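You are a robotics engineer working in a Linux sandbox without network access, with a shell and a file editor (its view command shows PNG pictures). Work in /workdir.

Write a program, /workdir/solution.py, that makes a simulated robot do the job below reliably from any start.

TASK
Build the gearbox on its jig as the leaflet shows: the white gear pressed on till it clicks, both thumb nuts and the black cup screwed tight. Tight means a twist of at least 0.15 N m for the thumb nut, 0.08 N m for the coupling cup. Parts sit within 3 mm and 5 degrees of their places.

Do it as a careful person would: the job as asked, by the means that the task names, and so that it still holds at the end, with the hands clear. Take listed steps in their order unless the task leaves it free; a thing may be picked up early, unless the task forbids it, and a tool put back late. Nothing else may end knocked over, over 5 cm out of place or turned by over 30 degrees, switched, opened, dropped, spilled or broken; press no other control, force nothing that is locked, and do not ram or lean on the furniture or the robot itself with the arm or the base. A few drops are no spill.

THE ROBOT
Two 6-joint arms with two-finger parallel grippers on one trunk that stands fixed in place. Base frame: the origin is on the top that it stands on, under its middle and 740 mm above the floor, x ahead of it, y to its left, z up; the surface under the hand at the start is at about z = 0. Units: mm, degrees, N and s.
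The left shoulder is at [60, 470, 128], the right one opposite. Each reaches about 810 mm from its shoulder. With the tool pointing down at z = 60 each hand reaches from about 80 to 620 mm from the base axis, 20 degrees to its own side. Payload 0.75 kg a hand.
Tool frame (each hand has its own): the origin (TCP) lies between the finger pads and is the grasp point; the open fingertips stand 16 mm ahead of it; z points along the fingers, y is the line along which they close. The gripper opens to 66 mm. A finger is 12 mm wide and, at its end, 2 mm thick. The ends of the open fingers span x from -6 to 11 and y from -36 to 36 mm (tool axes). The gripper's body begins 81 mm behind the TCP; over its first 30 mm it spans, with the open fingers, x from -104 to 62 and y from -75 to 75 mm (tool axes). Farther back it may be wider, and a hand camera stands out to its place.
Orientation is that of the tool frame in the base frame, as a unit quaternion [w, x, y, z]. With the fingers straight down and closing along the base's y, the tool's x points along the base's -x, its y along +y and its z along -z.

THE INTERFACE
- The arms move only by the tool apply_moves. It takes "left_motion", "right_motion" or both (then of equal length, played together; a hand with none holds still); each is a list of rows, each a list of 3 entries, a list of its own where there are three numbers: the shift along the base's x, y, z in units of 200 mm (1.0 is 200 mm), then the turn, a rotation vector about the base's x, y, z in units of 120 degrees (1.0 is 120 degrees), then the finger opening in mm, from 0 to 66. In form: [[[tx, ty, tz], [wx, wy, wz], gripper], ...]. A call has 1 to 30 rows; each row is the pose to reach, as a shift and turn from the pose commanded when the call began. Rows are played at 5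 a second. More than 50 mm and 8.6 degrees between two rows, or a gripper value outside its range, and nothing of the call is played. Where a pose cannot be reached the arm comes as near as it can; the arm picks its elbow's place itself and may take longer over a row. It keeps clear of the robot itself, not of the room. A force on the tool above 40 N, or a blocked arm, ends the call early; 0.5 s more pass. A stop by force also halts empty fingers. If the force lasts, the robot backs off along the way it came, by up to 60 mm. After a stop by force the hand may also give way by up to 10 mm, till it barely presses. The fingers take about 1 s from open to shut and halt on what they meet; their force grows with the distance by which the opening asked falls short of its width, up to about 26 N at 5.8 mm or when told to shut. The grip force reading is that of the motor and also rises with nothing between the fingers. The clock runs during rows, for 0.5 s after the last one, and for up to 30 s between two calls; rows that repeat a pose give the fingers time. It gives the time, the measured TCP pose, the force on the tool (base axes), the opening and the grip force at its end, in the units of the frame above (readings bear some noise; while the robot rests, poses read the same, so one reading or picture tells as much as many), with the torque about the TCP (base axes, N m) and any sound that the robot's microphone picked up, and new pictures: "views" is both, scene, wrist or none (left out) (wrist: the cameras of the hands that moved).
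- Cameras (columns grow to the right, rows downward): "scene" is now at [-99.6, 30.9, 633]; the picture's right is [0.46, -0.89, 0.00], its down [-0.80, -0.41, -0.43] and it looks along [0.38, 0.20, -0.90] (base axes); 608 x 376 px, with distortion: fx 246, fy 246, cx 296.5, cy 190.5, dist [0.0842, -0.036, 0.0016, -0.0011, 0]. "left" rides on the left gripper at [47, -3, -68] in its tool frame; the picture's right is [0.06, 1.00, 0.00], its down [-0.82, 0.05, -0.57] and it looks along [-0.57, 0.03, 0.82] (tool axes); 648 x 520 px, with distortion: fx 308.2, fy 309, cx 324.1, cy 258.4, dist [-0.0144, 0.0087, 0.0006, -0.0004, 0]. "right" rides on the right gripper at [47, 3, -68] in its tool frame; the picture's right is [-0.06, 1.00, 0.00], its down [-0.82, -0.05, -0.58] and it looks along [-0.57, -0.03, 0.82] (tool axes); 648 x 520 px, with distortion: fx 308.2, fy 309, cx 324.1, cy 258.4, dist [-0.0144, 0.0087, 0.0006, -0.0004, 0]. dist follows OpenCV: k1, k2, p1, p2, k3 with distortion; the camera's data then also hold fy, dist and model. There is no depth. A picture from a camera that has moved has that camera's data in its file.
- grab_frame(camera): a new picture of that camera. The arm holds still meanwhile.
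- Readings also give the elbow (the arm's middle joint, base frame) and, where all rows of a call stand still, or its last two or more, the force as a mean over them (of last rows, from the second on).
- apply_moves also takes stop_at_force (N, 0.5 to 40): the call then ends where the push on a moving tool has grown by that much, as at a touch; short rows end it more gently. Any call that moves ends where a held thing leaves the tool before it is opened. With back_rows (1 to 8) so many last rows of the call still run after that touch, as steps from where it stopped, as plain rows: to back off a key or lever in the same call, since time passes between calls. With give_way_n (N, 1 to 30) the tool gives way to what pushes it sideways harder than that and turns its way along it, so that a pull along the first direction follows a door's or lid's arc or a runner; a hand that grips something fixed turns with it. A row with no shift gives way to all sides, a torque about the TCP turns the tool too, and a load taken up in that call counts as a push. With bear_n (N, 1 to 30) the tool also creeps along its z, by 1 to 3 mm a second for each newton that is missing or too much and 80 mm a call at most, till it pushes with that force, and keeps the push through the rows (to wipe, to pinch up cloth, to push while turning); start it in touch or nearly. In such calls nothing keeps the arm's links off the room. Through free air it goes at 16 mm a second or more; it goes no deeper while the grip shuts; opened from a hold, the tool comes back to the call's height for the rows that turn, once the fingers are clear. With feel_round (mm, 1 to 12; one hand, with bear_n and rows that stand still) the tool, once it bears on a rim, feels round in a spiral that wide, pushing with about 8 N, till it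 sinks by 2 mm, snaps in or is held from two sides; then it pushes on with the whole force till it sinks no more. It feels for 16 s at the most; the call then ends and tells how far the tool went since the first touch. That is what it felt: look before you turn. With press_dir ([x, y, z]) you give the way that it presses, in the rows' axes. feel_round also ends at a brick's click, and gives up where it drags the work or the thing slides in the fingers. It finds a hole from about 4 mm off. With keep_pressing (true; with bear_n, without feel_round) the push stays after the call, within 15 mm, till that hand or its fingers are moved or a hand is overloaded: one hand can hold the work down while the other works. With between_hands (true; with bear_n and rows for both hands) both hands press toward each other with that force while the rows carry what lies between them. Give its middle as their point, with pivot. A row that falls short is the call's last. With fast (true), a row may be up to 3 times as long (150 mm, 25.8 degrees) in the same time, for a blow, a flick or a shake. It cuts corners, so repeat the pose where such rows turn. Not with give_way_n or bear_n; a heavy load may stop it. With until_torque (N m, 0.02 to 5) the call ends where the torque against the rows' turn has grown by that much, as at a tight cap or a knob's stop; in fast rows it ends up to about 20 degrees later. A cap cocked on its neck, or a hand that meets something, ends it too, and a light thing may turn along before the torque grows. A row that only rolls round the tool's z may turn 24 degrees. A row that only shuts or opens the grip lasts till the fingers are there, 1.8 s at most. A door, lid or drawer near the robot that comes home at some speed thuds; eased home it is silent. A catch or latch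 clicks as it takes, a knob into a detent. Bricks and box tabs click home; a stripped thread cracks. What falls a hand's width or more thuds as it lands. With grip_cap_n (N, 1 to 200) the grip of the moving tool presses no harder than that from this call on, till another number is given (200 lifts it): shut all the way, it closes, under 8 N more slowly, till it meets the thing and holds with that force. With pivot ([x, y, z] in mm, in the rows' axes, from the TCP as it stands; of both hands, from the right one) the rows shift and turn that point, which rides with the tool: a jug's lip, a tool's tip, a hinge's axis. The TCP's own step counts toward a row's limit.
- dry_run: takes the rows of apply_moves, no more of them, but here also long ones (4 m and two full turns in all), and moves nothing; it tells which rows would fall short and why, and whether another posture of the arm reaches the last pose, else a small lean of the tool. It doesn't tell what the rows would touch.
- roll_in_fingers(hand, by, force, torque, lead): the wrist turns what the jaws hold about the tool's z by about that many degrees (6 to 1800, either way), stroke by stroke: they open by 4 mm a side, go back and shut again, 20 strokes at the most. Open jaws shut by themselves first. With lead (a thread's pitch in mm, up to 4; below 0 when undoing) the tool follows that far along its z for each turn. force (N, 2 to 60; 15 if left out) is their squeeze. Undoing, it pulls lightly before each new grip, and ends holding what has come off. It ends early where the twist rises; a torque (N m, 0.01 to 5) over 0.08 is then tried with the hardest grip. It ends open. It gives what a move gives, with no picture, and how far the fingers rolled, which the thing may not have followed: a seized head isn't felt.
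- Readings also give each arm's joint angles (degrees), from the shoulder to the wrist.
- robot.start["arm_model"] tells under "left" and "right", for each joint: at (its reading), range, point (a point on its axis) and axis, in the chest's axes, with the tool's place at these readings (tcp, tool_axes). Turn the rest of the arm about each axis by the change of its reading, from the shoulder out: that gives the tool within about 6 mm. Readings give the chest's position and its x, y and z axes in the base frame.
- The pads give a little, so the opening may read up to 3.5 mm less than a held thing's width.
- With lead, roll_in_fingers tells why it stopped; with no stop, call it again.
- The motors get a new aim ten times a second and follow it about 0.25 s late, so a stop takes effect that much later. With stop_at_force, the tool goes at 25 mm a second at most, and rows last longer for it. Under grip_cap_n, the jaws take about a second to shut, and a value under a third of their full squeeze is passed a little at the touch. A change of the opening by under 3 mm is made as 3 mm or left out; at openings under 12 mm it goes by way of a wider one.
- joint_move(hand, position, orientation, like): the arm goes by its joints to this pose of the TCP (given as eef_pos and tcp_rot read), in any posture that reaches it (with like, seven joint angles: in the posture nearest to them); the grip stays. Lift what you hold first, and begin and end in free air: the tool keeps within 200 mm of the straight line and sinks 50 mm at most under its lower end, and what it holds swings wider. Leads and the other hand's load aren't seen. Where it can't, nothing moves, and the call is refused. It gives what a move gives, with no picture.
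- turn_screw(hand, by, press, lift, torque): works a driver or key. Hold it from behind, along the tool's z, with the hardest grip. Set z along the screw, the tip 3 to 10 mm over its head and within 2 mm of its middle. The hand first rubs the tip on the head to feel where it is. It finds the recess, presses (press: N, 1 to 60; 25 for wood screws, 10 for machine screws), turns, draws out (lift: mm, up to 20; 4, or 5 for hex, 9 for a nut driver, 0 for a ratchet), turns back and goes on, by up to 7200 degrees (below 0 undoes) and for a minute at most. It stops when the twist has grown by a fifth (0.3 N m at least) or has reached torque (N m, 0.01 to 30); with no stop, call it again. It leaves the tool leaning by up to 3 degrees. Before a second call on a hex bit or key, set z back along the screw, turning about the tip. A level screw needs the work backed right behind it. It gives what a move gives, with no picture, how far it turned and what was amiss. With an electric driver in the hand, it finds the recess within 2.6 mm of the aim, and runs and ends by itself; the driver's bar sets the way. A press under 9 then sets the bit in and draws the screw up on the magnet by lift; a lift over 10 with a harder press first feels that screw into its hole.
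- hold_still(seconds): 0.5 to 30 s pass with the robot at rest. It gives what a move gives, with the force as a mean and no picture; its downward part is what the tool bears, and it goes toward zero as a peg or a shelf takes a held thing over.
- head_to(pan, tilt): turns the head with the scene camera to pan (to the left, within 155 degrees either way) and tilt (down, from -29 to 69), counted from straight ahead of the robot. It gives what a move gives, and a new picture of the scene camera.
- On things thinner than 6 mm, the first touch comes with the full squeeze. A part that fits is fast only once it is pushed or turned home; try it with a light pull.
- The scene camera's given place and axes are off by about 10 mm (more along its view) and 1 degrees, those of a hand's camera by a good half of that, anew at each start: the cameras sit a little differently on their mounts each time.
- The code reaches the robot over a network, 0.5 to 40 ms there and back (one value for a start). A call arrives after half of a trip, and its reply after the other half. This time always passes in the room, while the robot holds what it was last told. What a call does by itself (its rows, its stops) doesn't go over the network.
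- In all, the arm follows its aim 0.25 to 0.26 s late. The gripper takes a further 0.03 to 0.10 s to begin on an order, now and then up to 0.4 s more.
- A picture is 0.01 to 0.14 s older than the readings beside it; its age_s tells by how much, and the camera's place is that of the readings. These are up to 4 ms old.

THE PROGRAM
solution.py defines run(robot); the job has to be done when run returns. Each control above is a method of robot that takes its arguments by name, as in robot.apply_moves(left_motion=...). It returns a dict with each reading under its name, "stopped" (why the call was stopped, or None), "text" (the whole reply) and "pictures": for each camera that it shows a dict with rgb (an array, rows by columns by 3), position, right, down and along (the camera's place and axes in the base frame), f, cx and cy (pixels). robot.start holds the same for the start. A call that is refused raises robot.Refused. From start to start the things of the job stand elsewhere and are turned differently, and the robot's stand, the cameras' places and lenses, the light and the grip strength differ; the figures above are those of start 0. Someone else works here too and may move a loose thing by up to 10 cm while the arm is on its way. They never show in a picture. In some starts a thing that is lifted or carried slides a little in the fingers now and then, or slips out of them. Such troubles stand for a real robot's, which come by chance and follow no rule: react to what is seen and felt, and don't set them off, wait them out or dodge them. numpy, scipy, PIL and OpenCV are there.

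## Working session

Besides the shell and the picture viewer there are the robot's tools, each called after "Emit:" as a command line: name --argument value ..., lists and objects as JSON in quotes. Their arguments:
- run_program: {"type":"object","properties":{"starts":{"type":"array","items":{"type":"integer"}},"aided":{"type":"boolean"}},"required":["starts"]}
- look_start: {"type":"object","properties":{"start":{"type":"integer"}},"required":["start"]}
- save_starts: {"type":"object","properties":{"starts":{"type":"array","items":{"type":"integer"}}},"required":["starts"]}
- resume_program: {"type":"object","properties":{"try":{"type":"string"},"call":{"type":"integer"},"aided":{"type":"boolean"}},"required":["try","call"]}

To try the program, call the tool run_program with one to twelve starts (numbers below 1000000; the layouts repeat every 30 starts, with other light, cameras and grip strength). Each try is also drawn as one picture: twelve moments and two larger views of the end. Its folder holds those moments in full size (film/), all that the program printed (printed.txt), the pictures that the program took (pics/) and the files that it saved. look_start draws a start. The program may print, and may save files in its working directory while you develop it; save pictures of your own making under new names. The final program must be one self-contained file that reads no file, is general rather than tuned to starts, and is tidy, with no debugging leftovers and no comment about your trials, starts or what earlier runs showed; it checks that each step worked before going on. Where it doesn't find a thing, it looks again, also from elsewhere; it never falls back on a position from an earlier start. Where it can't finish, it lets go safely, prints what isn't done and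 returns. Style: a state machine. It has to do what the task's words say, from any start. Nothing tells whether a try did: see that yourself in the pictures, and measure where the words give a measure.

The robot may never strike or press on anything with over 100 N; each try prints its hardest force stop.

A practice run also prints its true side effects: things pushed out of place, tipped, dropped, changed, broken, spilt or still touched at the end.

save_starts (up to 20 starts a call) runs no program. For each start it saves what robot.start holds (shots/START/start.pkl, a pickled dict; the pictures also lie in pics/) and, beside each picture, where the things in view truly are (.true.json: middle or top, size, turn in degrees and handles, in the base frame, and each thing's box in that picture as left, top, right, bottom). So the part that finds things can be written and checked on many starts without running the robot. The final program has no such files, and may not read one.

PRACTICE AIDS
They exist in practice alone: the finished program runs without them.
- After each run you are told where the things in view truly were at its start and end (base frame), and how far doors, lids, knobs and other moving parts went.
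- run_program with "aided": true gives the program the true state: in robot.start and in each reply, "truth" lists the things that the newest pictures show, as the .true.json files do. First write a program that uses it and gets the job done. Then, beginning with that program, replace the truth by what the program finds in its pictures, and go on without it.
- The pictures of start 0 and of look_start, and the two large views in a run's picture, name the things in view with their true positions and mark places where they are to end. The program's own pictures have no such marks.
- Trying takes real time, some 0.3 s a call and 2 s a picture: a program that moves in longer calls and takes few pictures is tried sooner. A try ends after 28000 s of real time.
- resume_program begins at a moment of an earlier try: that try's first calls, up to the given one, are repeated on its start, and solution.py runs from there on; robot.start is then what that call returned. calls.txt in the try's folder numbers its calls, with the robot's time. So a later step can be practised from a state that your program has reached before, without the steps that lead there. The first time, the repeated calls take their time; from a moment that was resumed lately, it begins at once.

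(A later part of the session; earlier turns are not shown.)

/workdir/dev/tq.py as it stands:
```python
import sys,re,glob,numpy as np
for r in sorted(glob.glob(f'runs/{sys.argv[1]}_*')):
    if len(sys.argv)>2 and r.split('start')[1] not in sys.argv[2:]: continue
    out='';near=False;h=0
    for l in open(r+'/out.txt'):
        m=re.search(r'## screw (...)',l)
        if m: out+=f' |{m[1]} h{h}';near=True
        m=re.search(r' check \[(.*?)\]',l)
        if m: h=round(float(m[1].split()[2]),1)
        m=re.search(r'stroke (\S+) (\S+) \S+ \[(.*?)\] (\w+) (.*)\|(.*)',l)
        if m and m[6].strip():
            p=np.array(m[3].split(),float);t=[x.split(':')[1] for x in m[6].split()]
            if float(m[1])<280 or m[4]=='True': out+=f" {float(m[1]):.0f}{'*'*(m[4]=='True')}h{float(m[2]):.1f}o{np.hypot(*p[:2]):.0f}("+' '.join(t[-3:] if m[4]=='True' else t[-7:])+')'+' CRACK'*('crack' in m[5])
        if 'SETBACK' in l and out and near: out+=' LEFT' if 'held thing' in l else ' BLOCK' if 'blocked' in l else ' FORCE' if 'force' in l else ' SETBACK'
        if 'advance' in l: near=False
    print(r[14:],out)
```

```bash
cd /workdir && cat src/35_parts.py src/37_find.py; cat dev/inject.py; cat dev/build.py
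```

```text
# ---------------------------------------------------------------- the parts
# A part's frame lies under its middle. The bridge's y runs toward its shorter end.

BRIDGE_POCKETS_Y, BRIDGE_HOLE_Y, BRIDGE_BLOCK_Y = (20.6, -17.05), 61.4, (-36.1, 39.6)


def teeth(count, module, z, contrast):
    """The tips and flanks of a spur gear's teeth."""
    pitch = count * module / 2
    tooth = np.array([(pitch + module, 0, z, 0, 1, 0, contrast),
                      (pitch, -0.68 * module, z, 0.94, 0.34, 0, contrast),
                      (pitch, 0.68 * module, z, -0.94, 0.34, 0, contrast)])
    spins = [turn(UP * 360 * k / count) for k in range(count)]
    return np.vstack([samples(tooth[:, :3] @ s.T, tooth[:, 3:6] @ s.T, contrast) for s in spins])


def bearing_outline(eye):
    return both_ends(np.vstack([ring(10.9, 8, RED, 48), ring(6.9, 8, NOT_RED, 32)]), 0, eye)


def spacer_outline(eye):
    bore = ring(4.7, 8, DULL, 40)
    return np.vstack([drum(7.95, 0.4, 7.6, CRIMSON, 48, eye),
                      both_ends(bore[facing(bore, eye)], 0, eye)])


def nut_outline(eye):
    root = ring(6.45, 4, ANY, 24)
    neck = np.vstack([ring(3.3, 0, ANY, 24), ring(6.45, 0, ANY, 48), root[near_half(root, eye)]])
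    return np.vstack([drum(11.8, 4, 13, YELLOW, 48, eye),
                      end_face(ring(3.15, 13, ANY, 24), neck, eye)])


def gear_outline(eye):
    holes = [ring(2.4, 9, DARK, 10, 13.1 * direction(a)[:2]) for a in range(0, 360, 45)]
    return both_ends(np.vstack([ring(4.95, 9, DARK, 24), *holes]), 0, eye)


def cup_outline(eye):
    return np.vstack([drum(9.8, 0, 28, DARK, 48, eye), end_face(ring(6.6, 28, DARK, 24), ring(4.2, 0, DARK, 24), eye)])


def input_shaft_outline(eye):
    steps = np.vstack([ring(6.25, 31.9, LIGHT, 40), ring(4.97, 59.9, ANY, 24)])
    top = np.vstack([ring(3.6, 76.1, ANY, 24), steps[near_half(steps, eye)]])
    parts = [both_ends(teeth(16, 1.255, 26.3, ANY), 12, eye), flanks(11.15, 12, 26, ANY, 5, eye),
             end_face(top, ring(3.7, 0, ANY, 24), eye), flanks(4.15, 61, 75, GREY, 6, eye)]
    if norm(eye[:2]) > abs(eye[2]):
        parts += [flanks(4.8, 32, 60, ANY, 12, eye), silhouette(ring(10, 26, YELLOW, 24), 12, eye)]
    return np.vstack(parts)


def output_shaft_outline(eye):
    if norm(eye) < 230:
        rim = silhouette(teeth(44, 1.25, 24.6, DARK), 14.8, eye, near_half)
    else:
        rim = drum(28.2, 14.8, 24.6, DARK, 80, eye)
    return np.vstack([rim, end_face(ring(3.7, 57, ANY, 32), ring(3.7, 0, ANY, 32), eye),
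                      flanks(4.8, 32, 56, ANY, 10, eye)])


def bridge_outline(eye):
    rim = rectangle((-18.9, 18.9), (-72, 72), 8, BLUE, 4)
    rim[(rim[:, 1] > BRIDGE_BLOCK_Y[0]) & (rim[:, 1] < BRIDGE_BLOCK_Y[1]), 2] = 12
    parts = [silhouette(rim, 0, eye)]
    parts += [line((-19, y, 12), (19, y, 12), ANY, 8) for y in BRIDGE_BLOCK_Y]
    parts += [ring(3.15, 8, DARK, 16, (0, y)) for y in (BRIDGE_HOLE_Y, -BRIDGE_HOLE_Y)]
    for y in BRIDGE_POCKETS_Y:
        parts += [ring(6.25, 8, ANY, 20, (0, y)), ring(13.7, 12, ANY, 24, (0, y))]
    return np.vstack(parts)


class Kind:
    """What is known of a kind of part.

    The fingers close to its width, with their tips at the height tips_at, and lean against its
    axis by no more than slant when they fit it. Its look repeats with each period of spin.
    At the height middle, the first radius of each pair has more of its tint than the second.
    Besides upright, it can lie at the tilts in rests. A reversible part is the same both ways up.
    """

    def __init__(self, name, outline, solids, width, tips_at, middle, tint, radii,
                 period=0, rests=(), slant=12, reversible=False):
        self.name, self.outline, self.solids, self.width, self.tips_at = name, outline, solids, width, tips_at
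        self.middle, self.tint, self.radii = middle, np.float32(tint), radii
        self.period, self.rests, self.slant, self.reversible = period, rests, slant, reversible
        self.corners = np.vstack([solid.corners for solid in solids])
        self.radius, self.height = norm(self.corners[:, :2], axis=1).max(), self.corners[:, 2].max()

    def fills(self, gap):
        """Whether fingers that stand at this gap can have it between them."""
        return abs(gap - self.width) < 0.5 + 0.12 * self.width

    def overturned(self, frame):
        return frame @ pose(self.height * UP, turn((180, 0, 0)))

    def resting(self, spot, yaw=0.0, tilt=0.0, floor=0.0):
        """Its pose when it lies on a floor with its middle over the spot."""
        rotation = turn(yaw * UP) @ turn((0, tilt, 0))
        foot = spot[:2] - self.middle * rotation[:2, 2]
        return pose((*foot, floor - (self.corners @ rotation[2]).min()), rotation)


BEARING = Kind("bearing", bearing_outline, [cylinder(13, 0, 7.8)],
               width=25.5, tips_at=3.3, middle=7, tint=(6, -6, 0), radii=[(9, 14), (9, 4)],
               reversible=True)
SPACER = Kind("spacer", spacer_outline, [cylinder(7.8, 0, 7.8)],
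              width=15.5, tips_at=2.5, middle=5, tint=(2, -2, 0), radii=[(5, 14)],
              rests=[90], reversible=True)
NUT = Kind("thumb nut", nut_outline, [cylinder(11.3, 4.2, 12.8), cylinder(6.1, 0, 12)],
           width=23, tips_at=3, middle=10, tint=(-2, 6, -4), radii=[(7, 18)], rests=[180, 90])
GEAR = Kind("white gear", gear_outline, [cylinder(20.5, 0, 8.8)],
            width=41, tips_at=2.5, middle=9, tint=(-2, 0, 5), radii=[(8, 26), (17, 26), (8, 0)],
            period=45, reversible=True)
CUP = Kind("cup", cup_outline, [cylinder(9.5, 0, 27.8)],
           width=19, tips_at=14, middle=14, tint=(-1.2, 0, 0), radii=[(4, 22)], rests=[90, 180])
INPUT_SHAFT = Kind("input shaft", input_shaft_outline,
                   [cylinder(9.5, 12.2, 25.8), cylinder(4.6, 0, 60), cylinder(3.4, 0, 75.8)],
                   width=9, tips_at=42, middle=24, tint=(-2, 6, -4), radii=[(7, 17)],
                   period=22.5, rests=[96], slant=60)
OUTPUT_SHAFT = Kind("output shaft", output_shaft_outline, [cylinder(26.5, 14.2, 23.8), cylinder(4.6, 0, 55.8)],
                    width=9, tips_at=35, middle=20, tint=(-1.2, 0, 0), radii=[(15, 38)],
                    period=360 / 44, rests=[33, 124], slant=35)
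BRIDGE = Kind("bridge", bridge_outline, [box((-18.5, 18.5), (-71.5, 71.5), (0, 7.8))],
              width=38, tips_at=2.5, middle=8, tint=(-1, 0, 1), radii=[(12, 80)], period=360)


class Part:
    def __init__(self, kind, frame, support=1.0):
        if kind.reversible and frame[2, 2] < 0:
            frame = kind.overturned(frame)
        self.kind, self.pose, self.support = kind, frame, support

    @property
    def spot(self):
        return apply(self.pose, self.kind.middle * UP)

    @property
    def body(self):
        return self.pose, self.kind.solids


def spun(frame, about):
    """place(x) for a shift and a turn in the frame about, and a spin round the part's own axis."""
    within = inverse(about) @ frame
    return lambda x: about @ pose(x[:3], turn(x[3:6])) @ within @ flat_pose(0, 0, x[6])


def fit_part(views, kind, guess, shift, lean=(0.1, 0.1, 0.1), about=None, bodies=()):
    """Fits a part that may be shifted and turned by about so much from the guess."""
    about = pose(apply(guess, kind.middle * UP)) if about is None else about
    step = norm(views[0].camera[:3, 3] - about[:3, 3]) / 170
    spans = [np.linspace(-s, s, 2 * int(s / size + 0.5) + 1) if s > size / 2 else [0]
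             for s, size in zip((*shift, *lean), (step, step, 7, 12, 12, 12 - kind.radius / 7))]
    toothed = 0 < kind.period < 360
    trials = grid(*spans, (-3, -1.5, 0, 1.5, 3) if toothed else [0])
    fits = [Fit(views, kind.outline, spun(guess @ flat_pose(0, 0, spin), about), [*shift, *lean, 10 if toothed else 0.1],
                (4, 3, 2, 1.5), trials, kind.solids, bodies)
            for spin in (np.arange(0, kind.period - 1, 7.5) if toothed else [0])]
    return best_of(fits)


def squared(held):
    """A pose in the tool's frame, put midway between the pads and parallel to them."""
    axis = held[:3, 2]
    return pose(held[:3, 3] * (1, 0, 1), turn(swing(axis, axis * (1, 0, 1))) @ held[:3, :3])


def fit_held(view, kind, held):
    """Fits a part between the fingers, where it may have swung or slid along its axis."""
    pads = pose((PAD_X, 0, TIP - 4))

    def moved(angle, slide, lean=(1, 6, 2)):
        swung = view.tool @ pads @ pose(rotation=turn((0, angle, 0))) @ inverse(pads)
        guess = swung @ squared(held) @ pose(-slide * UP)
        return fit_part([view], kind, guess, (2, 1, 0.5), lean, view.tool @ pads)

    fit, tall = moved(0, 0), kind.height > 20
    if not tall and kind.radius < 20 and abs(fit.x[4]) < 4.5:
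        fit = moved(0, 0, (0.3, 0.3, 0.3))  # a small part doesn't show so slight a lean
    searches = [((-3, 3), (0, 3), 1.1),
                (range(-36, 37, 3 if tall else 6), (-4, 0, 4, 8) if tall else (0, 4), 1.25)]
    for angles, slides, margin in searches:
        if fit.support < 0.75:
            other = max((moved(angle, slide) for angle in angles for slide in slides),
                        key=lambda fit: fit.evidence)
            fit = other if other.evidence > margin * fit.evidence + 4 else fit
    return fit
# ---------------------------------------------------------------- finding the parts

LIKELY, SURE = 0.5, 0.7
STAND_FLOOR = 5.0
MAP_STEP = 2.0
ROBOT_BODIES = [(pose(), [cylinder(48, 0, 90), cylinder(35, 0, 650)]),
                *((flat_pose(60, y), [cylinder(100, 0, 12), cylinder(66, 0, 190)])
                  for y in (470, -470))]


def tint_map(kind, views, points, rank):
    """A level grid of points in a kind's tint, at that rank among the views that see each point."""
    few = points[2::5, 2::5]
    layers = []
    for view in views:
        near = norm(few - view.camera[:3, 3], axis=2) < 560
        seen = view.sees(few.reshape(-1, 3)).reshape(near.shape) & near
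        seen = cv2.resize(seen.astype(np.float32), points.shape[1::-1]) > 0.99
        tint = np.log(view.colours(view.project(points)) + 12) @ kind.tint
        layers.append(np.where(seen, tint, np.nan))
    layers = np.sort(layers, axis=0)
    place = rank * (np.isfinite(layers).sum(0) - 1).clip(0)
    tint = np.take_along_axis(layers, np.int64([np.floor(place), np.ceil(place)]), 0).mean(0)
    bench = np.median(np.append(tint[np.isfinite(tint)], 0))
    return tint.clip(bench).astype(np.float32)


def likeness(tint, radii):
    """How much more tint there is round each point at the first radii than at the second."""
    def beside(offset):
        return cv2.warpAffine(tint, pose(offset / MAP_STEP)[:2, [0, 1, 3]], tint.shape[::-1],
                              borderMode=cv2.BORDER_REPLICATE)

    excess = [beside(on * direction(a)) - beside(off * direction(a))
              for on, off in radii for a in np.arange(0, 360, 22.5)]
    return np.nan_to_num(np.tanh(excess)).mean(0)


def peaks(score, points):
    top = (score == cv2.dilate(score, np.ones((13, 13)))) & (score > 0.12)
    return list(points[top][np.argsort(-score[top])])


def spots_aloft(kind, views, points, bodies):
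    """Where a kind's tint shows at any height at which the bench or a body could bear it."""
    on, off = kind.radii[0]
    highest = skyline(points.reshape(-1, 3), bodies, 0).reshape(points.shape[:2]) + kind.middle + 28
    levels = np.arange(8, 90, 9)
    scores = np.array([
        likeness(tint_map(kind, views, points + level * UP, 0.7), [(on, 1.2 * off)])
        * (level < highest) for level in levels])
    return peaks(scores.max(0), points + levels[scores.argmax(0), None] * UP)


def nearest_views(spot, views, bodies):
    around = spot + grid((-8, 8), (-8, 8), [0])
    clear = [view for view in views if view.sees(around, bodies + ROBOT_BODIES).all()]
    return sorted(clear, key=lambda view: norm(view.camera[:3, 3] - spot))[:4]


def confirm(kind, guesses, views, bodies):
    """The part that best fits one of these poses, with its mean support in the nearest views."""
    views = nearest_views(apply(guesses[0], kind.middle * UP), views, bodies)
    if not views:
        return Part(kind, guesses[0], 0.0)
    lean = np.array([0.1, 0.1, 10 if len(guesses) > 1 else 3 if kind is BRIDGE else 0.1])
    best = best_of(fit_part([view], kind, guess, (12, 12, 0.5), lean, bodies=bodies)
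                   for view in views[:2] for guess in guesses)
    fits = [fit_part([view], kind, best.pose, (2.5, 2.5, 1), lean / 2, bodies=bodies)
            for view in views]
    return Part(kind, best.pose, np.mean([fit.support for fit in fits]))


def confirm_askew(kind, spot, views, bodies):
    """The part that best fits near a spot, however it is tilted and whatever it lies on."""
    views = nearest_views(spot + 5 * UP, views, bodies)
    if len(views) < 2:
        return Part(kind, pose(spot), 0.0)
    guesses = [pose(spot, turn(yaw * UP) @ turn((0, tilt, 0))) @ pose(-kind.middle * UP)
               for tilt, count in zip(range(0, 181, 30), (1, 6, 10, 12, 10, 6, 1))
               for yaw in range(0, 360, 360 // count) if tilt <= 90 or not kind.reversible]
    fits = [fit_part([view], kind, guess, (9, 9, 0.5), (4, 4, 4), bodies=bodies)
            for view in views[:2] for guess in guesses]

    def in_depth(fit):
        middle = apply(fit.pose, kind.middle * UP)
        ray = pose(middle, turn(swing(UP, fit.views[0].camera[:3, 3] - middle)))
        for depth in (21, 3):
            fit = fit_part(views, kind, fit.pose, (1.5, 1.5, depth), (8, 8, 3), ray, bodies)
        corners = apply(fit.pose, kind.corners)
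        sunk = -min(corners[:, 2].min(), distances(corners, bodies).min())
        return Part(kind, fit.pose, fit.support - 0.1 - 0.03 * max(0.0, sunk - 4))

    return best_of(map(in_depth, sorted(fits, key=lambda fit: -fit.support)[:12]))


def bridge_guesses(views, area):
    """Both ways round on each blue patch of about the bridge's size."""
    found = []
    for view in views:
        for middle, length, width, angle in blue_rectangles(view, 6):
            if (125 < length < 175 and 30 < width < 65 and inside(area, middle)
                    and all(norm(middle - guess[:2, 3]) > 6 for guess in found)):
                found += [flat_pose(*middle, angle + quarter) for quarter in (90, -90)]
    return found


def inside(area, spot):
    return all(low < value < high for (low, high), value in zip(area, spot))


def find_parts(kind, count, views, area, bodies, known, thorough):
    """Up to count parts of a kind in or next to an area, other than the known ones."""
    def new(spot, others):
        return all(norm(spot - other.spot) > 12 for other in others)

    def surest(parts):
        kept = []
        for part in sorted(parts, key=lambda part: -part.support):
            if part.support > LIKELY and new(part.spot, kept + known):
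                kept.append(part)
        return kept[:count]

    def lacking(parts, support):
        return sum(part.support > support for part in surest(parts)) < count

    area = [(low - 20, high + 20) for low, high in area]
    if kind is BRIDGE:
        return surest(confirm(kind, [guess], views, bodies) for guess in bridge_guesses(views, area))
    xs, ys = (np.arange(*span, MAP_STEP) for span in area)
    points = grid(xs, ys, [0]).reshape(len(xs), len(ys), 3)
    middles = points + kind.middle * UP
    spots = peaks(likeness(tint_map(kind, views, middles, 0.5), kind.radii), middles)
    spots = [spot for spot in spots if new(spot, known)][:12]
    floor = STAND_FLOOR if kind is INPUT_SHAFT else 0
    parts = [confirm(kind, [kind.resting(spot, floor=floor)], views, bodies) for spot in spots]
    for tilt in kind.rests:
        if tilt == 180 or lacking(parts, SURE):
            yaws = range(0, 360, 20) if tilt < 180 else [0]
            parts += [confirm(kind, [kind.resting(spot, yaw, tilt) for yaw in yaws], views, bodies)
                      for spot in spots[:5]]
    if thorough and lacking(parts, 0.8):
        spots = [spot for spot in spots_aloft(kind, views, points, bodies) if new(spot, known)]
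        for spot in [*(part.spot for part in surest(parts)), *spots[:7]]:
            if lacking(parts, SURE) or not new(spot, surest(parts)):
                parts.append(confirm_askew(kind, spot, views, bodies))
    return surest(parts)
LIMIT[0]=3600
CHANCE=dict.fromkeys((s.name for s in STEPS),0.3);CHANCE.update({'output shaft':.6,'input shaft':.6,'bridge':.6,'white gear':.5,'spacer':.4,'black cup':.4})
_fit=Job.fit;DROPPED=set();RNG=[]
def fit(self):
    if not RNG: RNG.append(np.random.default_rng(int(START[0]['pictures']['left']['rgb'].sum())%100000))
    if self.step.name not in DROPPED:
        DROPPED.add(self.step.name);u,f=RNG[0].random(2)
        if u<CHANCE[self.step.name]:
            arm=self.left;goal=carrying(self.step.kind,self.held,shifted(self.seat,(self.step.gates[0][0]+10)*UP),cheapest(self.seating(),''))
            mv=arm.move;arm.move=lambda *g,**k:mv(*g[:max(1,int(f*(len(g)-1)))],**k)
            try: self.travel(goal)
            finally: del arm.move
            say('DROP',self.step.name,(inverse(self.jig)@arm.tool@self.held)[:3,3].round());arm.grip(self.step.kind.width+4);arm.grip(0)
            raise Setback('test drop')
    return _fit(self)
Job.fit=fit
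import sys,glob,re
# usage: build.py [exp file | final]
arg=sys.argv[1] if len(sys.argv)>1 else None
parts=[open(f).read().rstrip('\n') for f in sorted(glob.glob('/workdir/src/*.py'))]
s='\n\n\n'.join(parts)+'\n'
lib=s+'\n'+open('/workdir/dev/dbg.py').read()
open('/workdir/dev/lib.py','w').write(lib)
if arg=='final':
    s=''.join(l for l in s.splitlines(True) if '#DBG' not in l);open('/workdir/solution.py','w').write(s)
elif arg: open('/workdir/solution.py','w').write(lib+'\n'+'\n'.join(open(a).read() for a in sys.argv[1:]))
compile(open('/workdir/solution.py').read(),'solution.py','exec')
```

```bash
cd /workdir && cat dev/g.sh; cat dev/data.py; cat dev/dbg.py; ls dev runs/040_start61
```

```text
#!/bin/bash
# g.sh run "start pattern" nlines [filter]
grep -m1 -A$3 -E "$2" runs/$1/out.txt | grep -E "${4:-.}" | sed -E 's/np.float64//g;s/array//g;s/(\.[0-9])[0-9]+([] ])/\1\2/g;s/\[ +/[/g' | tr -s ' ' | cut -c1-${5:-150}
import pickle,glob,sys,os
sys.path.insert(0,'/workdir/dev')
from lib import *
from mont import mont
class FakeRobot:
    def __init__(s,start): s.start=start
def load(path,final=True):
    d=pickle.load(open(path if path.endswith('.pkl') else f'/workdir/runs/{path}/log.pkl','rb'))
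    arms={}
    for side in('left','right'):
        arms[side]=Arm(FakeRobot(d['start']),side)
    if d.get('cal') is not None:
        d['jig'],arms['left'].offsets,arms['left'].mount=d['cal']
    vs=[]
    for v in d['views']:
        p=dict(v['pic']);p['rgb']=cv2.imdecode(p['png'],1)
        arm=arms[v['side']]
        if not final or v['side']=='right':
            arm=Arm(FakeRobot(d['start']),v['side']);arm.base,arm.offsets,arm.mount=v['cal']
        w=View(arm,p,v['q'],v['gap']);w.tag=v['tag'];w.truth=v['truth'];w.call=v['call'];w.extra=v
        vs.append(w)
    d['V']=vs;d['arms']=arms
    tr=d['start'].get('truth')
    if tr and 'jig' in d:
        s=[t for t in tr if t['name']=='input shaft'][0]['centre'];d['W']=d['jig']@pose((75-s[0],225-s[1],0))
    return d
def bgr(v): return v.rgb[...,::-1].copy()
KINDS={'sealed bearing':BEARING,'input shaft':INPUT_SHAFT,'geared output shaft':OUTPUT_SHAFT,'bearing bridge':BRIDGE,'gear spacer':SPACER,'thumb nut':NUT,'drive gear':GEAR,'coupling cup':CUP}
def draw(v,o,P,half=60,sc=4,hits=None,c=None):
    px=v.project(apply(P,o[:,:3]));c=(px.min(0)+px.max(0))/2 if c is None else c
    M=np.array([[sc,0,half*sc-c[0]*sc],[0,sc,half*sc-c[1]*sc]]);im=cv2.warpAffine(bgr(v),M,(int(2*half*sc),)*2,flags=cv2.INTER_CUBIC)
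    for k,q in enumerate(px): cv2.circle(im,tuple(np.round((M@[*q,1])*8).astype(int)),8,(0,255,0) if hits is None or hits[k] else (0,0,255),-1,cv2.LINE_AA,3)
    return im[::-1,::-1].copy()
def drawfit(f,half=60,sc=3): return draw(f.view,f.outline,f.pose,half,sc,f.hits)
import pickle, time
LOG, VIEWS, TAG = [], [], ['']
np.set_printoptions(precision=2, suppress=True, linewidth=170)
def dump(robot, **extra):
    for v in VIEWS:
        if 'rgb' in v['pic']:
            v['pic'] = dict(v['pic']); v['pic']['png'] = cv2.imencode('.png', v['pic'].pop('rgb'))[1]
    pickle.dump(dict(log=LOG, views=VIEWS, start=robot.start, **extra), open('log.pkl', 'wb'))
NAMES={'bearing':'sealed bearing','input shaft':'input shaft','output shaft':'geared output shaft','bridge':'bearing bridge','spacer':'gear spacer','thumb nut':'thumb nut','white gear':'drive gear','cup':'coupling cup'}
LIMIT=[2300];OUT=[];FIRST=[0];STATES={};START=[None]
def say(*a):
    if not OUT: OUT.append(open('out.txt','w'))
    print(f'[{len(LOG)+FIRST[0]}]',*[round(float(x),2) if isinstance(x,float) else x for x in a],file=OUT[0],flush=True)
def record(arm):
    r=arm.reply;LOG.append(dict(side=arm.side,cmd=arm.command,q=arm.joints,tool=arm.tool,reply={k:v for k,v in r.items() if k not in("pictures","truth")}))
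    odd=[l[:160] for l in r['text'].splitlines() if ': [' not in l and not l.startswith(('left_','right_','time','stops so')) and 'torque grew' not in l]
    if odd: say('  !!',odd)
def note(job,state):
    TAG[0]=f'{state.__name__} {job.step.name}';say('##',TAG[0],LOG[-1]['reply']['time'] if LOG else 0)
    if LOG and LOG[-1]['reply']['time']>LIMIT[0]: job.visits.update({getattr(job,n):99 for n in 'pick search fit check recover set_down'.split()})
    P=lambda p:p and (p.kind.name,p.pose.copy(),p.support)
    STATES[len(LOG)+FIRST[0]]=dict(state=state.__name__,arms={a.side:(a.base,a.offsets,a.mount,a.command.copy(),a.opening,a.heard) for a in(job.left,job.right)},arm=job.arm.side,jig=job.jig,leaflets=[(f,[s.corners for s in S]) for f,S in job.leaflets],steps=len(job.steps),
        loose=[P(p) for p in job.loose],fitted=[P(p) for p in job.fitted],part=P(job.part),index=[k for k,p in enumerate(job.loose) if p is job.part],stands=[s[0] for s in job.stands],held=job.held,fastened=job.fastened)
def keep(fit):
    if hasattr(fit,'outline'): VIEWS[-1].setdefault('fits',[]).append((fit.outline_for.__name__,[inverse(v.correction)@fit.pose for v in fit.views]))
def versus(job,part):
    tr=START[0].get('truth');c=apply(part.pose,UP*part.kind.height/2);head=(part.kind.name,c.round(),round(tilt_of(part.pose)),round(part.support,2))
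    if not tr: return head
    s=[t for t in tr if t['name']=='input shaft'][0]['centre'];W=job.jig@pose((75-s[0],225-s[1],0))
    for v in VIEWS[::-1]:
        T=[t for t in v['truth'] or [] if t['name']==NAMES[part.kind.name]]
        t=min(T,key=lambda t:norm(apply(W,t['centre'])-c),default=None)
        if t and (norm(apply(W,t['centre'])-c)<25 or part.kind not in(BEARING,NUT)): return (*head,'| err',(c-apply(W,t['centre'])).round(1),'tilt',t['tilt'],t['foot_top_z'],'' if v is VIEWS[-1] else 'old')
    return (*head,'| NO TRUTH')
RESUME=None
def debug(robot):
    START[0]=robot.start
    if RESUME:
        d=pickle.load(open(f'/workdir/runs/{RESUME[0]}/log.pkl','rb'));s=d['states'][RESUME[1]];FIRST[0]=RESUME[1];now=robot.start;robot.start=START[0]=d['start']
    job=Job(robot)
    if RESUME:
        K={st.kind.name:st.kind for st in STEPS};P=lambda p:p and Part(K[p[0]],*p[1:])
        for a in(job.left,job.right):
            a.read(now);a.base,a.offsets,a.mount,a.command,a.opening,a.heard=s['arms'][a.side]
        job.arm=getattr(job,s['arm']);job.jig=s['jig'];job.leaflets=[(f,[Solid(c) for c in C]) for f,C in s['leaflets']] if 'leaflets' in s else [(job.jig@flat_pose(180,0),[leaflet_solid((-214,214))])];job.surveyed=True;job.steps=job.steps[-s['steps']:];job.loose=[P(p) for p in s['loose']];job.fitted=[P(p) for p in s['fitted']]
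        job.part=job.loose[s['index'][0]] if s['index'] else P(s['part']);job.stands=[(f,STAND_SOLIDS) for f in s['stands']];job.held=s['held'];job.fastened=s['fastened'];job.survey=getattr(job,RESUME[2] if len(RESUME)>2 else s['state'])
    try: job.run()
    finally: say('END',time.process_time());dump(robot,cal=(job.jig,job.left.offsets,job.left.mount),right=(job.right.base,job.right.offsets,job.right.mount),states=STATES,first=FIRST[0])
TORQUES=[]
def torques():
    s=' '.join(f'{q-TORQUES[0][0]:.0f}:{100*t:.0f}' for q,t in TORQUES);TORQUES.clear();return s
dev:
an3.py
an6.py
an_settle.py
ba2.pkl
ba2.py
base0.py
build.py
calls.py
close.pkl
cover.py
crops.py
crops2.py
crowd.py
data.py
dbg.py
dimfit.py
dimfit2.py
dims.py
e30.py
ed.py
exp1.py
exp2.py
exp3.py
exp4.py
exp5.py
exp6.py
exp7.py
exp_common.py
exp_settle.py
exp_survey.py
exp_two.py
fake.py
findtest.py
fing.py
from.sh
g.sh
geo.py
held.pkl
heldfits_i0.pkl
heldfits_i1.pkl
heldlib.py
heldset.py
inject.py
ins.py
kin1.py
kin2.py
layouts.py
leaflets.json
lib.py
mont.py
moved.py
none.py
nuts.pkl
o.sh
ortho.py
pic.py
resid.py
right23.pkl
sagfit.py
scr.py
seedtest.py
sf.py
show.py
showheld.py
side.py
stiff.py
strokes.py
t1.py
t10.py
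t11.py
t12.py
t13.py
t14.py
t15.py
t16.py
t17.py
t18.py
t19.py
t2.py
t20.py
t21.py
t22.py
t3.py
t4.py
t5.py
t6.py
t7.py
t8.py
t9.py
tq.py
txt.py

runs/040_start61:
calls.txt
film
film.png
log.pkl
out.txt
pics
printed.txt
solution.py
```

```bash
cd /workdir && grep -n "DROP\|SETBACK" runs/040_start75/out.txt | cut -c1-200 | head -40; python dev/tq.py 040 | cut -c1-220 | head -40
```

```text
55:[122] DROP output shaft [ 31. 121.  60.]
56:[124] SETBACK test drop
89:[154] SETBACK the fingers don't get down beside the part
118:[183] SETBACK the fingers don't get down beside the part
139:[201] SETBACK row 1 steps farther than a row can; nothing moved
155:[213] SETBACK row 1 steps farther than a row can; nothing moved
211:[299] DROP input shaft [-0. 21. 81.]
212:[301] SETBACK test drop
249:[335] SETBACK the fingers don't get down beside the part
269:[353] SETBACK row 1 steps farther than a row can; nothing moved
300:[382] SETBACK the fingers don't get down beside the part
313:[393] SETBACK no hand gets at the part
333:[411] SETBACK row 1 steps farther than a row can; nothing moved
380:[491] DROP bridge [ 10. -42. 108.]
381:[493] SETBACK test drop
61 
63 
64 
65  |fir h6.0 208*h-0.3o2(37 26 31) 31*h-0.4o1(29 39 36) |sec h5.9 133*h-0.2o1(25 32 43) 16*h-0.3o1(12 47 37)
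66 
68  |fir h5.8 131*h-1.1o1(28 33 35) 12*h-1.1o1(27 38 39) |sec h5.7 106*h-1.1o1(28 30 38) 17*h-1.1o0(26 28 37) |bla h5.5 286*h0.4o1(22 31 34) 25*h0.3o1(26 23 19)
69  |fir h6.2 146*h0.1o1(36 29 31) 30*h-0.0o1(25 40 41) |sec h6.5 68*h-0.2o2(34 27 33) 10*h-0.3o1(24 32 35) |bla h5.2 28*h0.1o2(20 30 38) 30*h-0.0o0(19 28 36)
75 
76  |fir h5.6 139*h-0.5o0(20 35 39) 20*h-0.6o0(25 34 39) |sec h6.4 167*h0.2o1(23 35 35) 20*h0.1o1(19 37 40) |bla h5.7 38*h0.4o3(17 34 37) 13*h0.3o1(26 33 22)
77  |fir h6.5 161*h0.2o1(32 31 39) 17*h0.2o1(29 31 29) |sec h6.3 169*h-0.0o1(27 31 36) 24*h-0.1o1(26 37 37)
78  |fir h6.4 185*h0.1o2(32 35 30) 16*h0.0o1(34 38 25) |sec h6.1 179*h-0.1o1(25 28 40) 37*h-0.2o1(36 37 41) |bla h5.6 264h0.5o3(2 -0 4 5 2 -1 3) 99*h0.2o2(17 20 44) 12*h0.1o1(35 40)
79 
```

```bash
cd /workdir && sed -n 55,160p runs/040_start75/out.txt | sed -E 's/np.float64//g;s/array//g;s/(\.[0-9])[0-9]+([] ])/\1\2/g;s/\[ +/[/g' | tr -s ' ' | grep -v " have" | cut -c1-190; cat dev/calls.py
```

```text
[122] DROP output shaft [31. 121. 60.]
[124] SETBACK test drop
[124] ## recover output shaft 285.4
[126] ## search output shaft 288.0
[135] ## pick output shaft 309.9
[135] plan left [-29. 243. -112. -190. -6. -35. 0.] 25 output shaft [291. 348. 20.] 124 0.7 | err [-0.7 0.4 -0.1] tilt 126 [-26.0, 66.0] 
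[137] !! ["left hand out of reach, approached as far as the arm can: row 21 (row 21: the arm would meet the robot's body; short by 7.0 mm and 5.0 degrees)"]
[138] !! ["left hand out of reach, approached as far as the arm can: row 1 (row 1: the arm would meet the robot's body; short by 10.0 mm and 5.0 degrees)"]
[139] close [(([-0.5, -0.9, 1.9, -0.2, -1. , -0.1]), (0.74), 35)] output shaft [291. 347. 22.] 125 1.0 | err [-1.1 -0.4 1.8] tilt 126 [-26.0, 66.0] 
[140] !! ["left hand out of reach, approached as far as the arm can: row 1 (row 1: the arm would meet the robot's body; short by 15.0 mm and 3.0 degrees)"]
[141] !! ["left hand out of reach, approached as far as the arm can: row 1 (row 1: the arm would meet the robot's body; short by 24.0 mm and 5.0 degrees)"]
[142] !! ["left hand out of reach, approached as far as the arm can: row 1 (row 1: the arm would meet the robot's body; short by 19.0 mm and 4.0 degrees)"]
[143] !! ["left hand out of reach, approached as far as the arm can: row 1 (row 1: the arm would meet the robot's body; short by 12.0 mm and 3.0 degrees)"]
[144] !! ["left hand out of reach, approached as far as the arm can: row 2 (row 2: the arm would meet the robot's body; short by 4.0 mm and 0.0 degrees)"]
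[145] !! ["left hand out of reach, approached as far as the arm can: row 1 (row 1: the arm would meet the robot's body; short by 31.0 mm and 4.0 degrees)"]
[146] !! ["left hand out of reach, approached as far as the arm can: row 1 (row 1: the arm would meet the robot's body; short by 26.0 mm and 3.0 degrees)"]
[147] !! ["left hand out of reach, approached as far as the arm can: row 1 (row 1: the arm would meet the robot's body; short by 34.0 mm and 5.0 degrees)"]
[148] !! ["left hand out of reach, approached as far as the arm can: row 1 (row 1: the arm would meet the robot's body; short by 29.0 mm and 5.0 degrees)"]
[149] !! ["left hand out of reach, approached as far as the arm can: row 1 (row 1: the arm would meet the robot's body; short by 29.0 mm and 5.0 degrees)"]
[150] !! ["left hand out of reach, approached as far as the arm can: row 1 (row 1: the arm would meet the robot's body; short by 28.0 mm and 5.0 degrees)"]
[151] !! ["left hand out of reach, approached as far as the arm can: row 1 (row 1: the arm would meet the robot's body; short by 29.0 mm and 5.0 degrees)"]
[152] !! ["left hand out of reach, approached as far as the arm can: row 1 (row 1: the arm would meet the robot's body; short by 28.0 mm and 5.0 degrees)"]
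[153] !! ["left hand out of reach, approached as far as the arm can: row 1 (row 1: the arm would meet the robot's body; short by 28.0 mm and 5.0 degrees)"]
[154] !! ["left hand out of reach, approached as far as the arm can: row 1 (row 1: the arm would meet the robot's body; short by 29.0 mm and 5.0 degrees)"]
[154] SETBACK the fingers don't get down beside the part
[154] ## recover output shaft 358.7
[156] ## search output shaft 361.3
[164] ## pick output shaft 379.9
[164] plan left [-29. 244. -112. -191. -7. -35. 0.] 25 output shaft [292. 347. 20.] 124 0.8 | err [-0.2 -0.2 -0. ] tilt 126 [-26.0, 66.0] 
[168] close [(([-0.7, -0.2, 0.9, -0.2, -0.8, 0.7]), (0.62), 21)] output shaft [291. 347. 21.] 125 1.0 | err [-0.9 -0.4 0.7] tilt 126 [-26.0, 66.0] 
[171] !! ["left hand out of reach, approached as far as the arm can: row 1 (row 1: the arm would meet the robot's body; short by 24.0 mm and 3.0 degrees)"]
[172] !! ["left hand out of reach, approached as far as the arm can: row 1 (row 1: the arm would meet the robot's body; short by 17.0 mm and 3.0 degrees)"]
[173] !! ["left hand out of reach, approached as far as the arm can: row 3 (row 3: the arm would meet the robot's body; short by 6.0 mm and 0.0 degrees)"]
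[174] !! ["left hand out of reach, approached as far as the arm can: row 1 (row 1: the arm would meet the robot's body; short by 44.0 mm and 7.0 degrees)"]
[175] !! ["left hand out of reach, approached as far as the arm can: row 1 (row 1: the arm would meet the robot's body; short by 31.0 mm and 4.0 degrees)"]
[176] !! ["left hand out of reach, approached as far as the arm can: row 1 (row 1: the arm would meet the robot's body; short by 36.0 mm and 4.0 degrees)"]
[177] !! ["left hand out of reach, approached as far as the arm can: row 1 (row 1: the arm would meet the robot's body; short by 33.0 mm and 4.0 degrees)"]
[178] !! ["left hand out of reach, approached as far as the arm can: row 1 (row 1: the arm would meet the robot's body; short by 31.0 mm and 4.0 degrees)"]
[179] !! ["left hand out of reach, approached as far as the arm can: row 1 (row 1: the arm would meet the robot's body; short by 32.0 mm and 4.0 degrees)"]
[180] !! ["left hand out of reach, approached as far as the arm can: row 1 (row 1: the arm would meet the robot's body; short by 31.0 mm and 4.0 degrees)"]
[181] !! ["left hand out of reach, approached as far as the arm can: row 1 (row 1: the arm would meet the robot's body; short by 31.0 mm and 4.0 degrees)"]
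[182] !! ["left hand out of reach, approached as far as the arm can: row 1 (row 1: the arm would meet the robot's body; short by 30.0 mm and 4.0 degrees)"]
[183] !! ["left hand out of reach, approached as far as the arm can: row 1 (row 1: the arm would meet the robot's body; short by 32.0 mm and 4.0 degrees)"]
[183] SETBACK the fingers don't get down beside the part
[183] ## recover output shaft 422.6
[185] ## search output shaft 425.6
[193] ## pick output shaft 444.1
[193] plan left [-29. 244. -112. -190. -7. -38. 0.] 25 output shaft [292. 347. 20.] 124 0.8 | err [0. -0.7 0.3] tilt 126 [-26.0, 66.0] 
[196] close [(([0.5, 1.4, -1.2, 0. , 0.3, -0.3]), (0.56), 14)] output shaft [293. 348. 19.] 124 1.0 | err [0.5 0.8 -0.9] tilt 126 [-26.0, 66.0] 
[197] !! ["left hand out of reach, approached as far as the arm can: row 2 (row 2: the arm would meet the robot's body; short by 11.0 mm and 1.0 degrees)"]
[198] !! ["left hand out of reach, approached as far as the arm can: row 1 (row 1: the arm would meet the robot's body; short by 40.0 mm and 7.0 degrees)"]
[199] !! ["left hand out of reach, approached as far as the arm can: row 1 (row 1: the arm would meet the robot's body; short by 29.0 mm and 5.0 degrees)"]
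[200] !! ["left hand out of reach, approached as far as the arm can: row 1 (row 1: the arm would meet the robot's body; short by 33.0 mm and 3.0 degrees)"]
[201] !! ["left hand out of reach, approached as far as the arm can: row 6 (row 6: the arm would meet the robot's body; short by 10.0 mm and 1.0 degrees)"]
[201] SETBACK row 1 steps farther than a row can; nothing moved
[201] ## recover output shaft 475.9
[203] ## search output shaft 478.6
[211] ## pick output shaft 497.9
[211] plan left [-30. 243. -112. -189. -6. -38. 0.] 25 output shaft [291. 347. 20.] 124 0.7 | err [-0.9 -0.3 0.2] tilt 126 [-26.0, 66.0] 
[213] !! ["left hand out of reach, approached as far as the arm can: row 19 (row 19: the arm would meet the robot's body; short by 7.0 mm and 7.0 degrees)"]
[213] SETBACK row 1 steps farther than a row can; nothing moved
[213] ## recover output shaft 530.3
[215] ## search output shaft 532.7
import sys;sys.path.insert(0,'dev')
from data import *
d=pickle.load(open(f'runs/{sys.argv[1]}/log.pkl','rb'))
for k in range(int(sys.argv[2])-1,int(sys.argv[3])):
    e=d['log'][k-d.get('first',0)];r=e['reply'];s=e['side']
    print(k+1,s[0],e['cmd'].round(1),(e['q']-e['cmd']).round(1),apply(e['tool'],(PAD_X,0,TIP)).round(1),np.round(r[s+'_wrist_force']),r[s+'_finger_gap'])
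```

```bash
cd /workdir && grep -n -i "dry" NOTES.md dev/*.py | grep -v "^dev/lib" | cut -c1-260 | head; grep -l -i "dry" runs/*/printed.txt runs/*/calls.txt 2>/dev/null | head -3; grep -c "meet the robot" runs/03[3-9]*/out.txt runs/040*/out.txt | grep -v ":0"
```

```text
dev/exp_two.py:5:def dry(robot,L,R,lp,rp):
dev/exp_two.py:11:    try: return robot.dry_run(**k)
runs/004_start0/calls.txt
runs/024_start0/calls.txt
runs/025_start0/calls.txt
runs/033_start11/out.txt:1
runs/040_start75/out.txt:79
```

```bash
cd /workdir && cat > dev/s.sh <<'E'
#!/bin/bash
# s.sh run from to [width]
sed -n "$2,$3p" runs/$1/out.txt | sed -E 's/np.float64//g;s/array//g;s/(\.[0-9])[0-9]+([] ])/\1\2/g;s/\[ +/[/g;s/left hand out of reach, approached as far as the arm can: //' | tr -s ' ' | grep -v -E "${5:- have}" | cut -c1-${4:-170}
E
chmod +x dev/s.sh; for s in 64 65 77; do echo == $s; grep -n "DROP\|SETBACK" runs/040_start$s/out.txt | grep -v "test drop" | cut -c1-100 | head -14; done
```

```text
== 64
39:[93] DROP lower input bearing [-25.  60.  87.]
95:[174] DROP input shaft [10. 34. 86.]
128:[204] SETBACK no hand gets at the part
154:[227] SETBACK no hand gets at the part
180:[250] SETBACK no hand gets at the part
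219:[284] SETBACK no hand gets at the part
245:[306] SETBACK no hand gets at the part
== 65
75:[149] DROP input shaft [ 73. 226.  31.]
114:[203] SETBACK stopped in row 10 (left hand): the held thing left the tool; the commanded pose is
213:[577] DROP upper output bearing [ 70. -10.  48.]
248:[633] DROP upper input bearing [55. -3. 75.]
334:[765] DROP black cup [ -8. -43.  87.]
342:[794] SETBACK the fingers don't get down beside the part
349:[822] SETBACK the fingers don't get down beside the part
== 77
23:[70] DROP lower output bearing [-183.   34.   21.]
97:[170] DROP input shaft [ 62. 142.  33.]
203:[504] DROP upper output bearing [ -1. -16. 107.]
234:[549] DROP upper input bearing [  2. 105.  85.]
292:[641] DROP white gear [-29. -63.  87.]
```

```bash
cd /workdir && cat dev/exp_two.py | head -30 | cut -c1-200; grep -h -i -A3 "dry\|short" runs/024_start0/printed.txt | head -12 | cut -c1-500; grep -h -i "short\|dry" runs/004_start0/printed.txt | head -4 | cut -c1-700
```

```text
def hold_pose(c,pitch,rollang,short=0,side=0):
    b=heading(c-SHOULDERS['right'])+side
    Rm=turn(b*UP)@turn((0,90+pitch,0))@turn(UP*rollang)
    return pose(c-short*direction(b)-Rm@(4,0,TIP),Rm)
def dry(robot,L,R,lp,rp):
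    def rows(A,ps):
        s=forward(A.side,A.command);return [[((T[:3,3]-s[:3,3])/200).tolist(),(turn_vector(T[:3,:3]@s[:3,:3].T)/120).tolist(),g] for T,g in ps]
    k={}
    if lp: k['left_motion']=rows(L,lp)
    if rp: k['right_motion']=rows(R,rp)
    try: return robot.dry_run(**k)
    except robot.Refused as e: return {'text':'REFUSED '+str(e)}
def jmove(A,q,opening=None):
    cs=A.within_limits(A.command,q-sag(q));n=int(max(abs(q-A.command))/5)+1
    cs=list(np.linspace(A.command,q-sag(q),max(n,int(len(cs)*1.5))+1)[1:])
    for i in range(0,len(cs),20):
        A.play(cs[i:i+20],opening)
    say(A.side,q,A.joints,[l for l in A.reply['text'].splitlines() if ': [' not in l and not l.startswith(('left_','right_','time'))])
def rtold(A): return [l for l in A.reply['text'].splitlines() if ': [' not in l and not l.startswith(('left_','right_','time'))]
def calibrate_right(robot):
    class Fake: start=X.start
    R=X.R=Arm(Fake,'right');R.robot=robot;R.read(X.L.reply);R.command=R.joints-sag(R.joints)
    b=heading(X.jig[:3,3]-SHOULDERS['right']);views=[];TAG[0]='rcal'
    for yaw,lean,side,dist in((0,28,0,430),(60,42,25,340),(-20,30,15,270),(-60,42,-25,340),(-110,45,10,260),(-160,65,0,330),(-160,58,0,220)):
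        Rm=pointing_down(b+yaw,lean_toward(b+side,lean))
        T=pose(apply(X.jig,(0,0,20))-Rm@(R.mount[:3,3]+dist*np.array([-.25,0,.97])),Rm);R.move(T);views.append(R.look());say(T[:3,3],R.joints_for(T),R.joints,rtold(R))
    return R,views
def hold_pose(c,pitch,side,short):
    b=heading(c-apply(X.R.base,SHOULDERS['right']))+side
    Rm=pointing_down(b+180,lean_toward(b,90-pitch))
{'stopped': None, 'text': 'left hand would fall short: row 1 (row 1: the arm is stretched; short by 168.0 mm and 0.0 degrees; no clear posture reaches the last pose from here)', 'left hand would fall short': 'row 1 (row 1: the arm is stretched; short by 168.0 mm and 0.0 degrees; no clear posture reaches the last pose from here)', 'truth': [{'name': 'sealed bearing', 'centre': [465.0, 271.0, 4.0], 'size': [26.0, 26.0, 8.0], 'yaw': 163.0, 'tilt': 0, 'foot_top_z': [0.0, 8.0]}, {'name': 'sealed bearing', 'centre': [282.0, 46.0, 4.0], 'size': [26.0, 26.0, 8.0], 'yaw': -81.0, 'tilt': 0, 'foot_top_z': [0.0, 8.0]}, {'name': 'sealed bearing', 'centre': [384.0, 72.0, 4.0], 'size': [26.0, 26.0, 8.0], '
```

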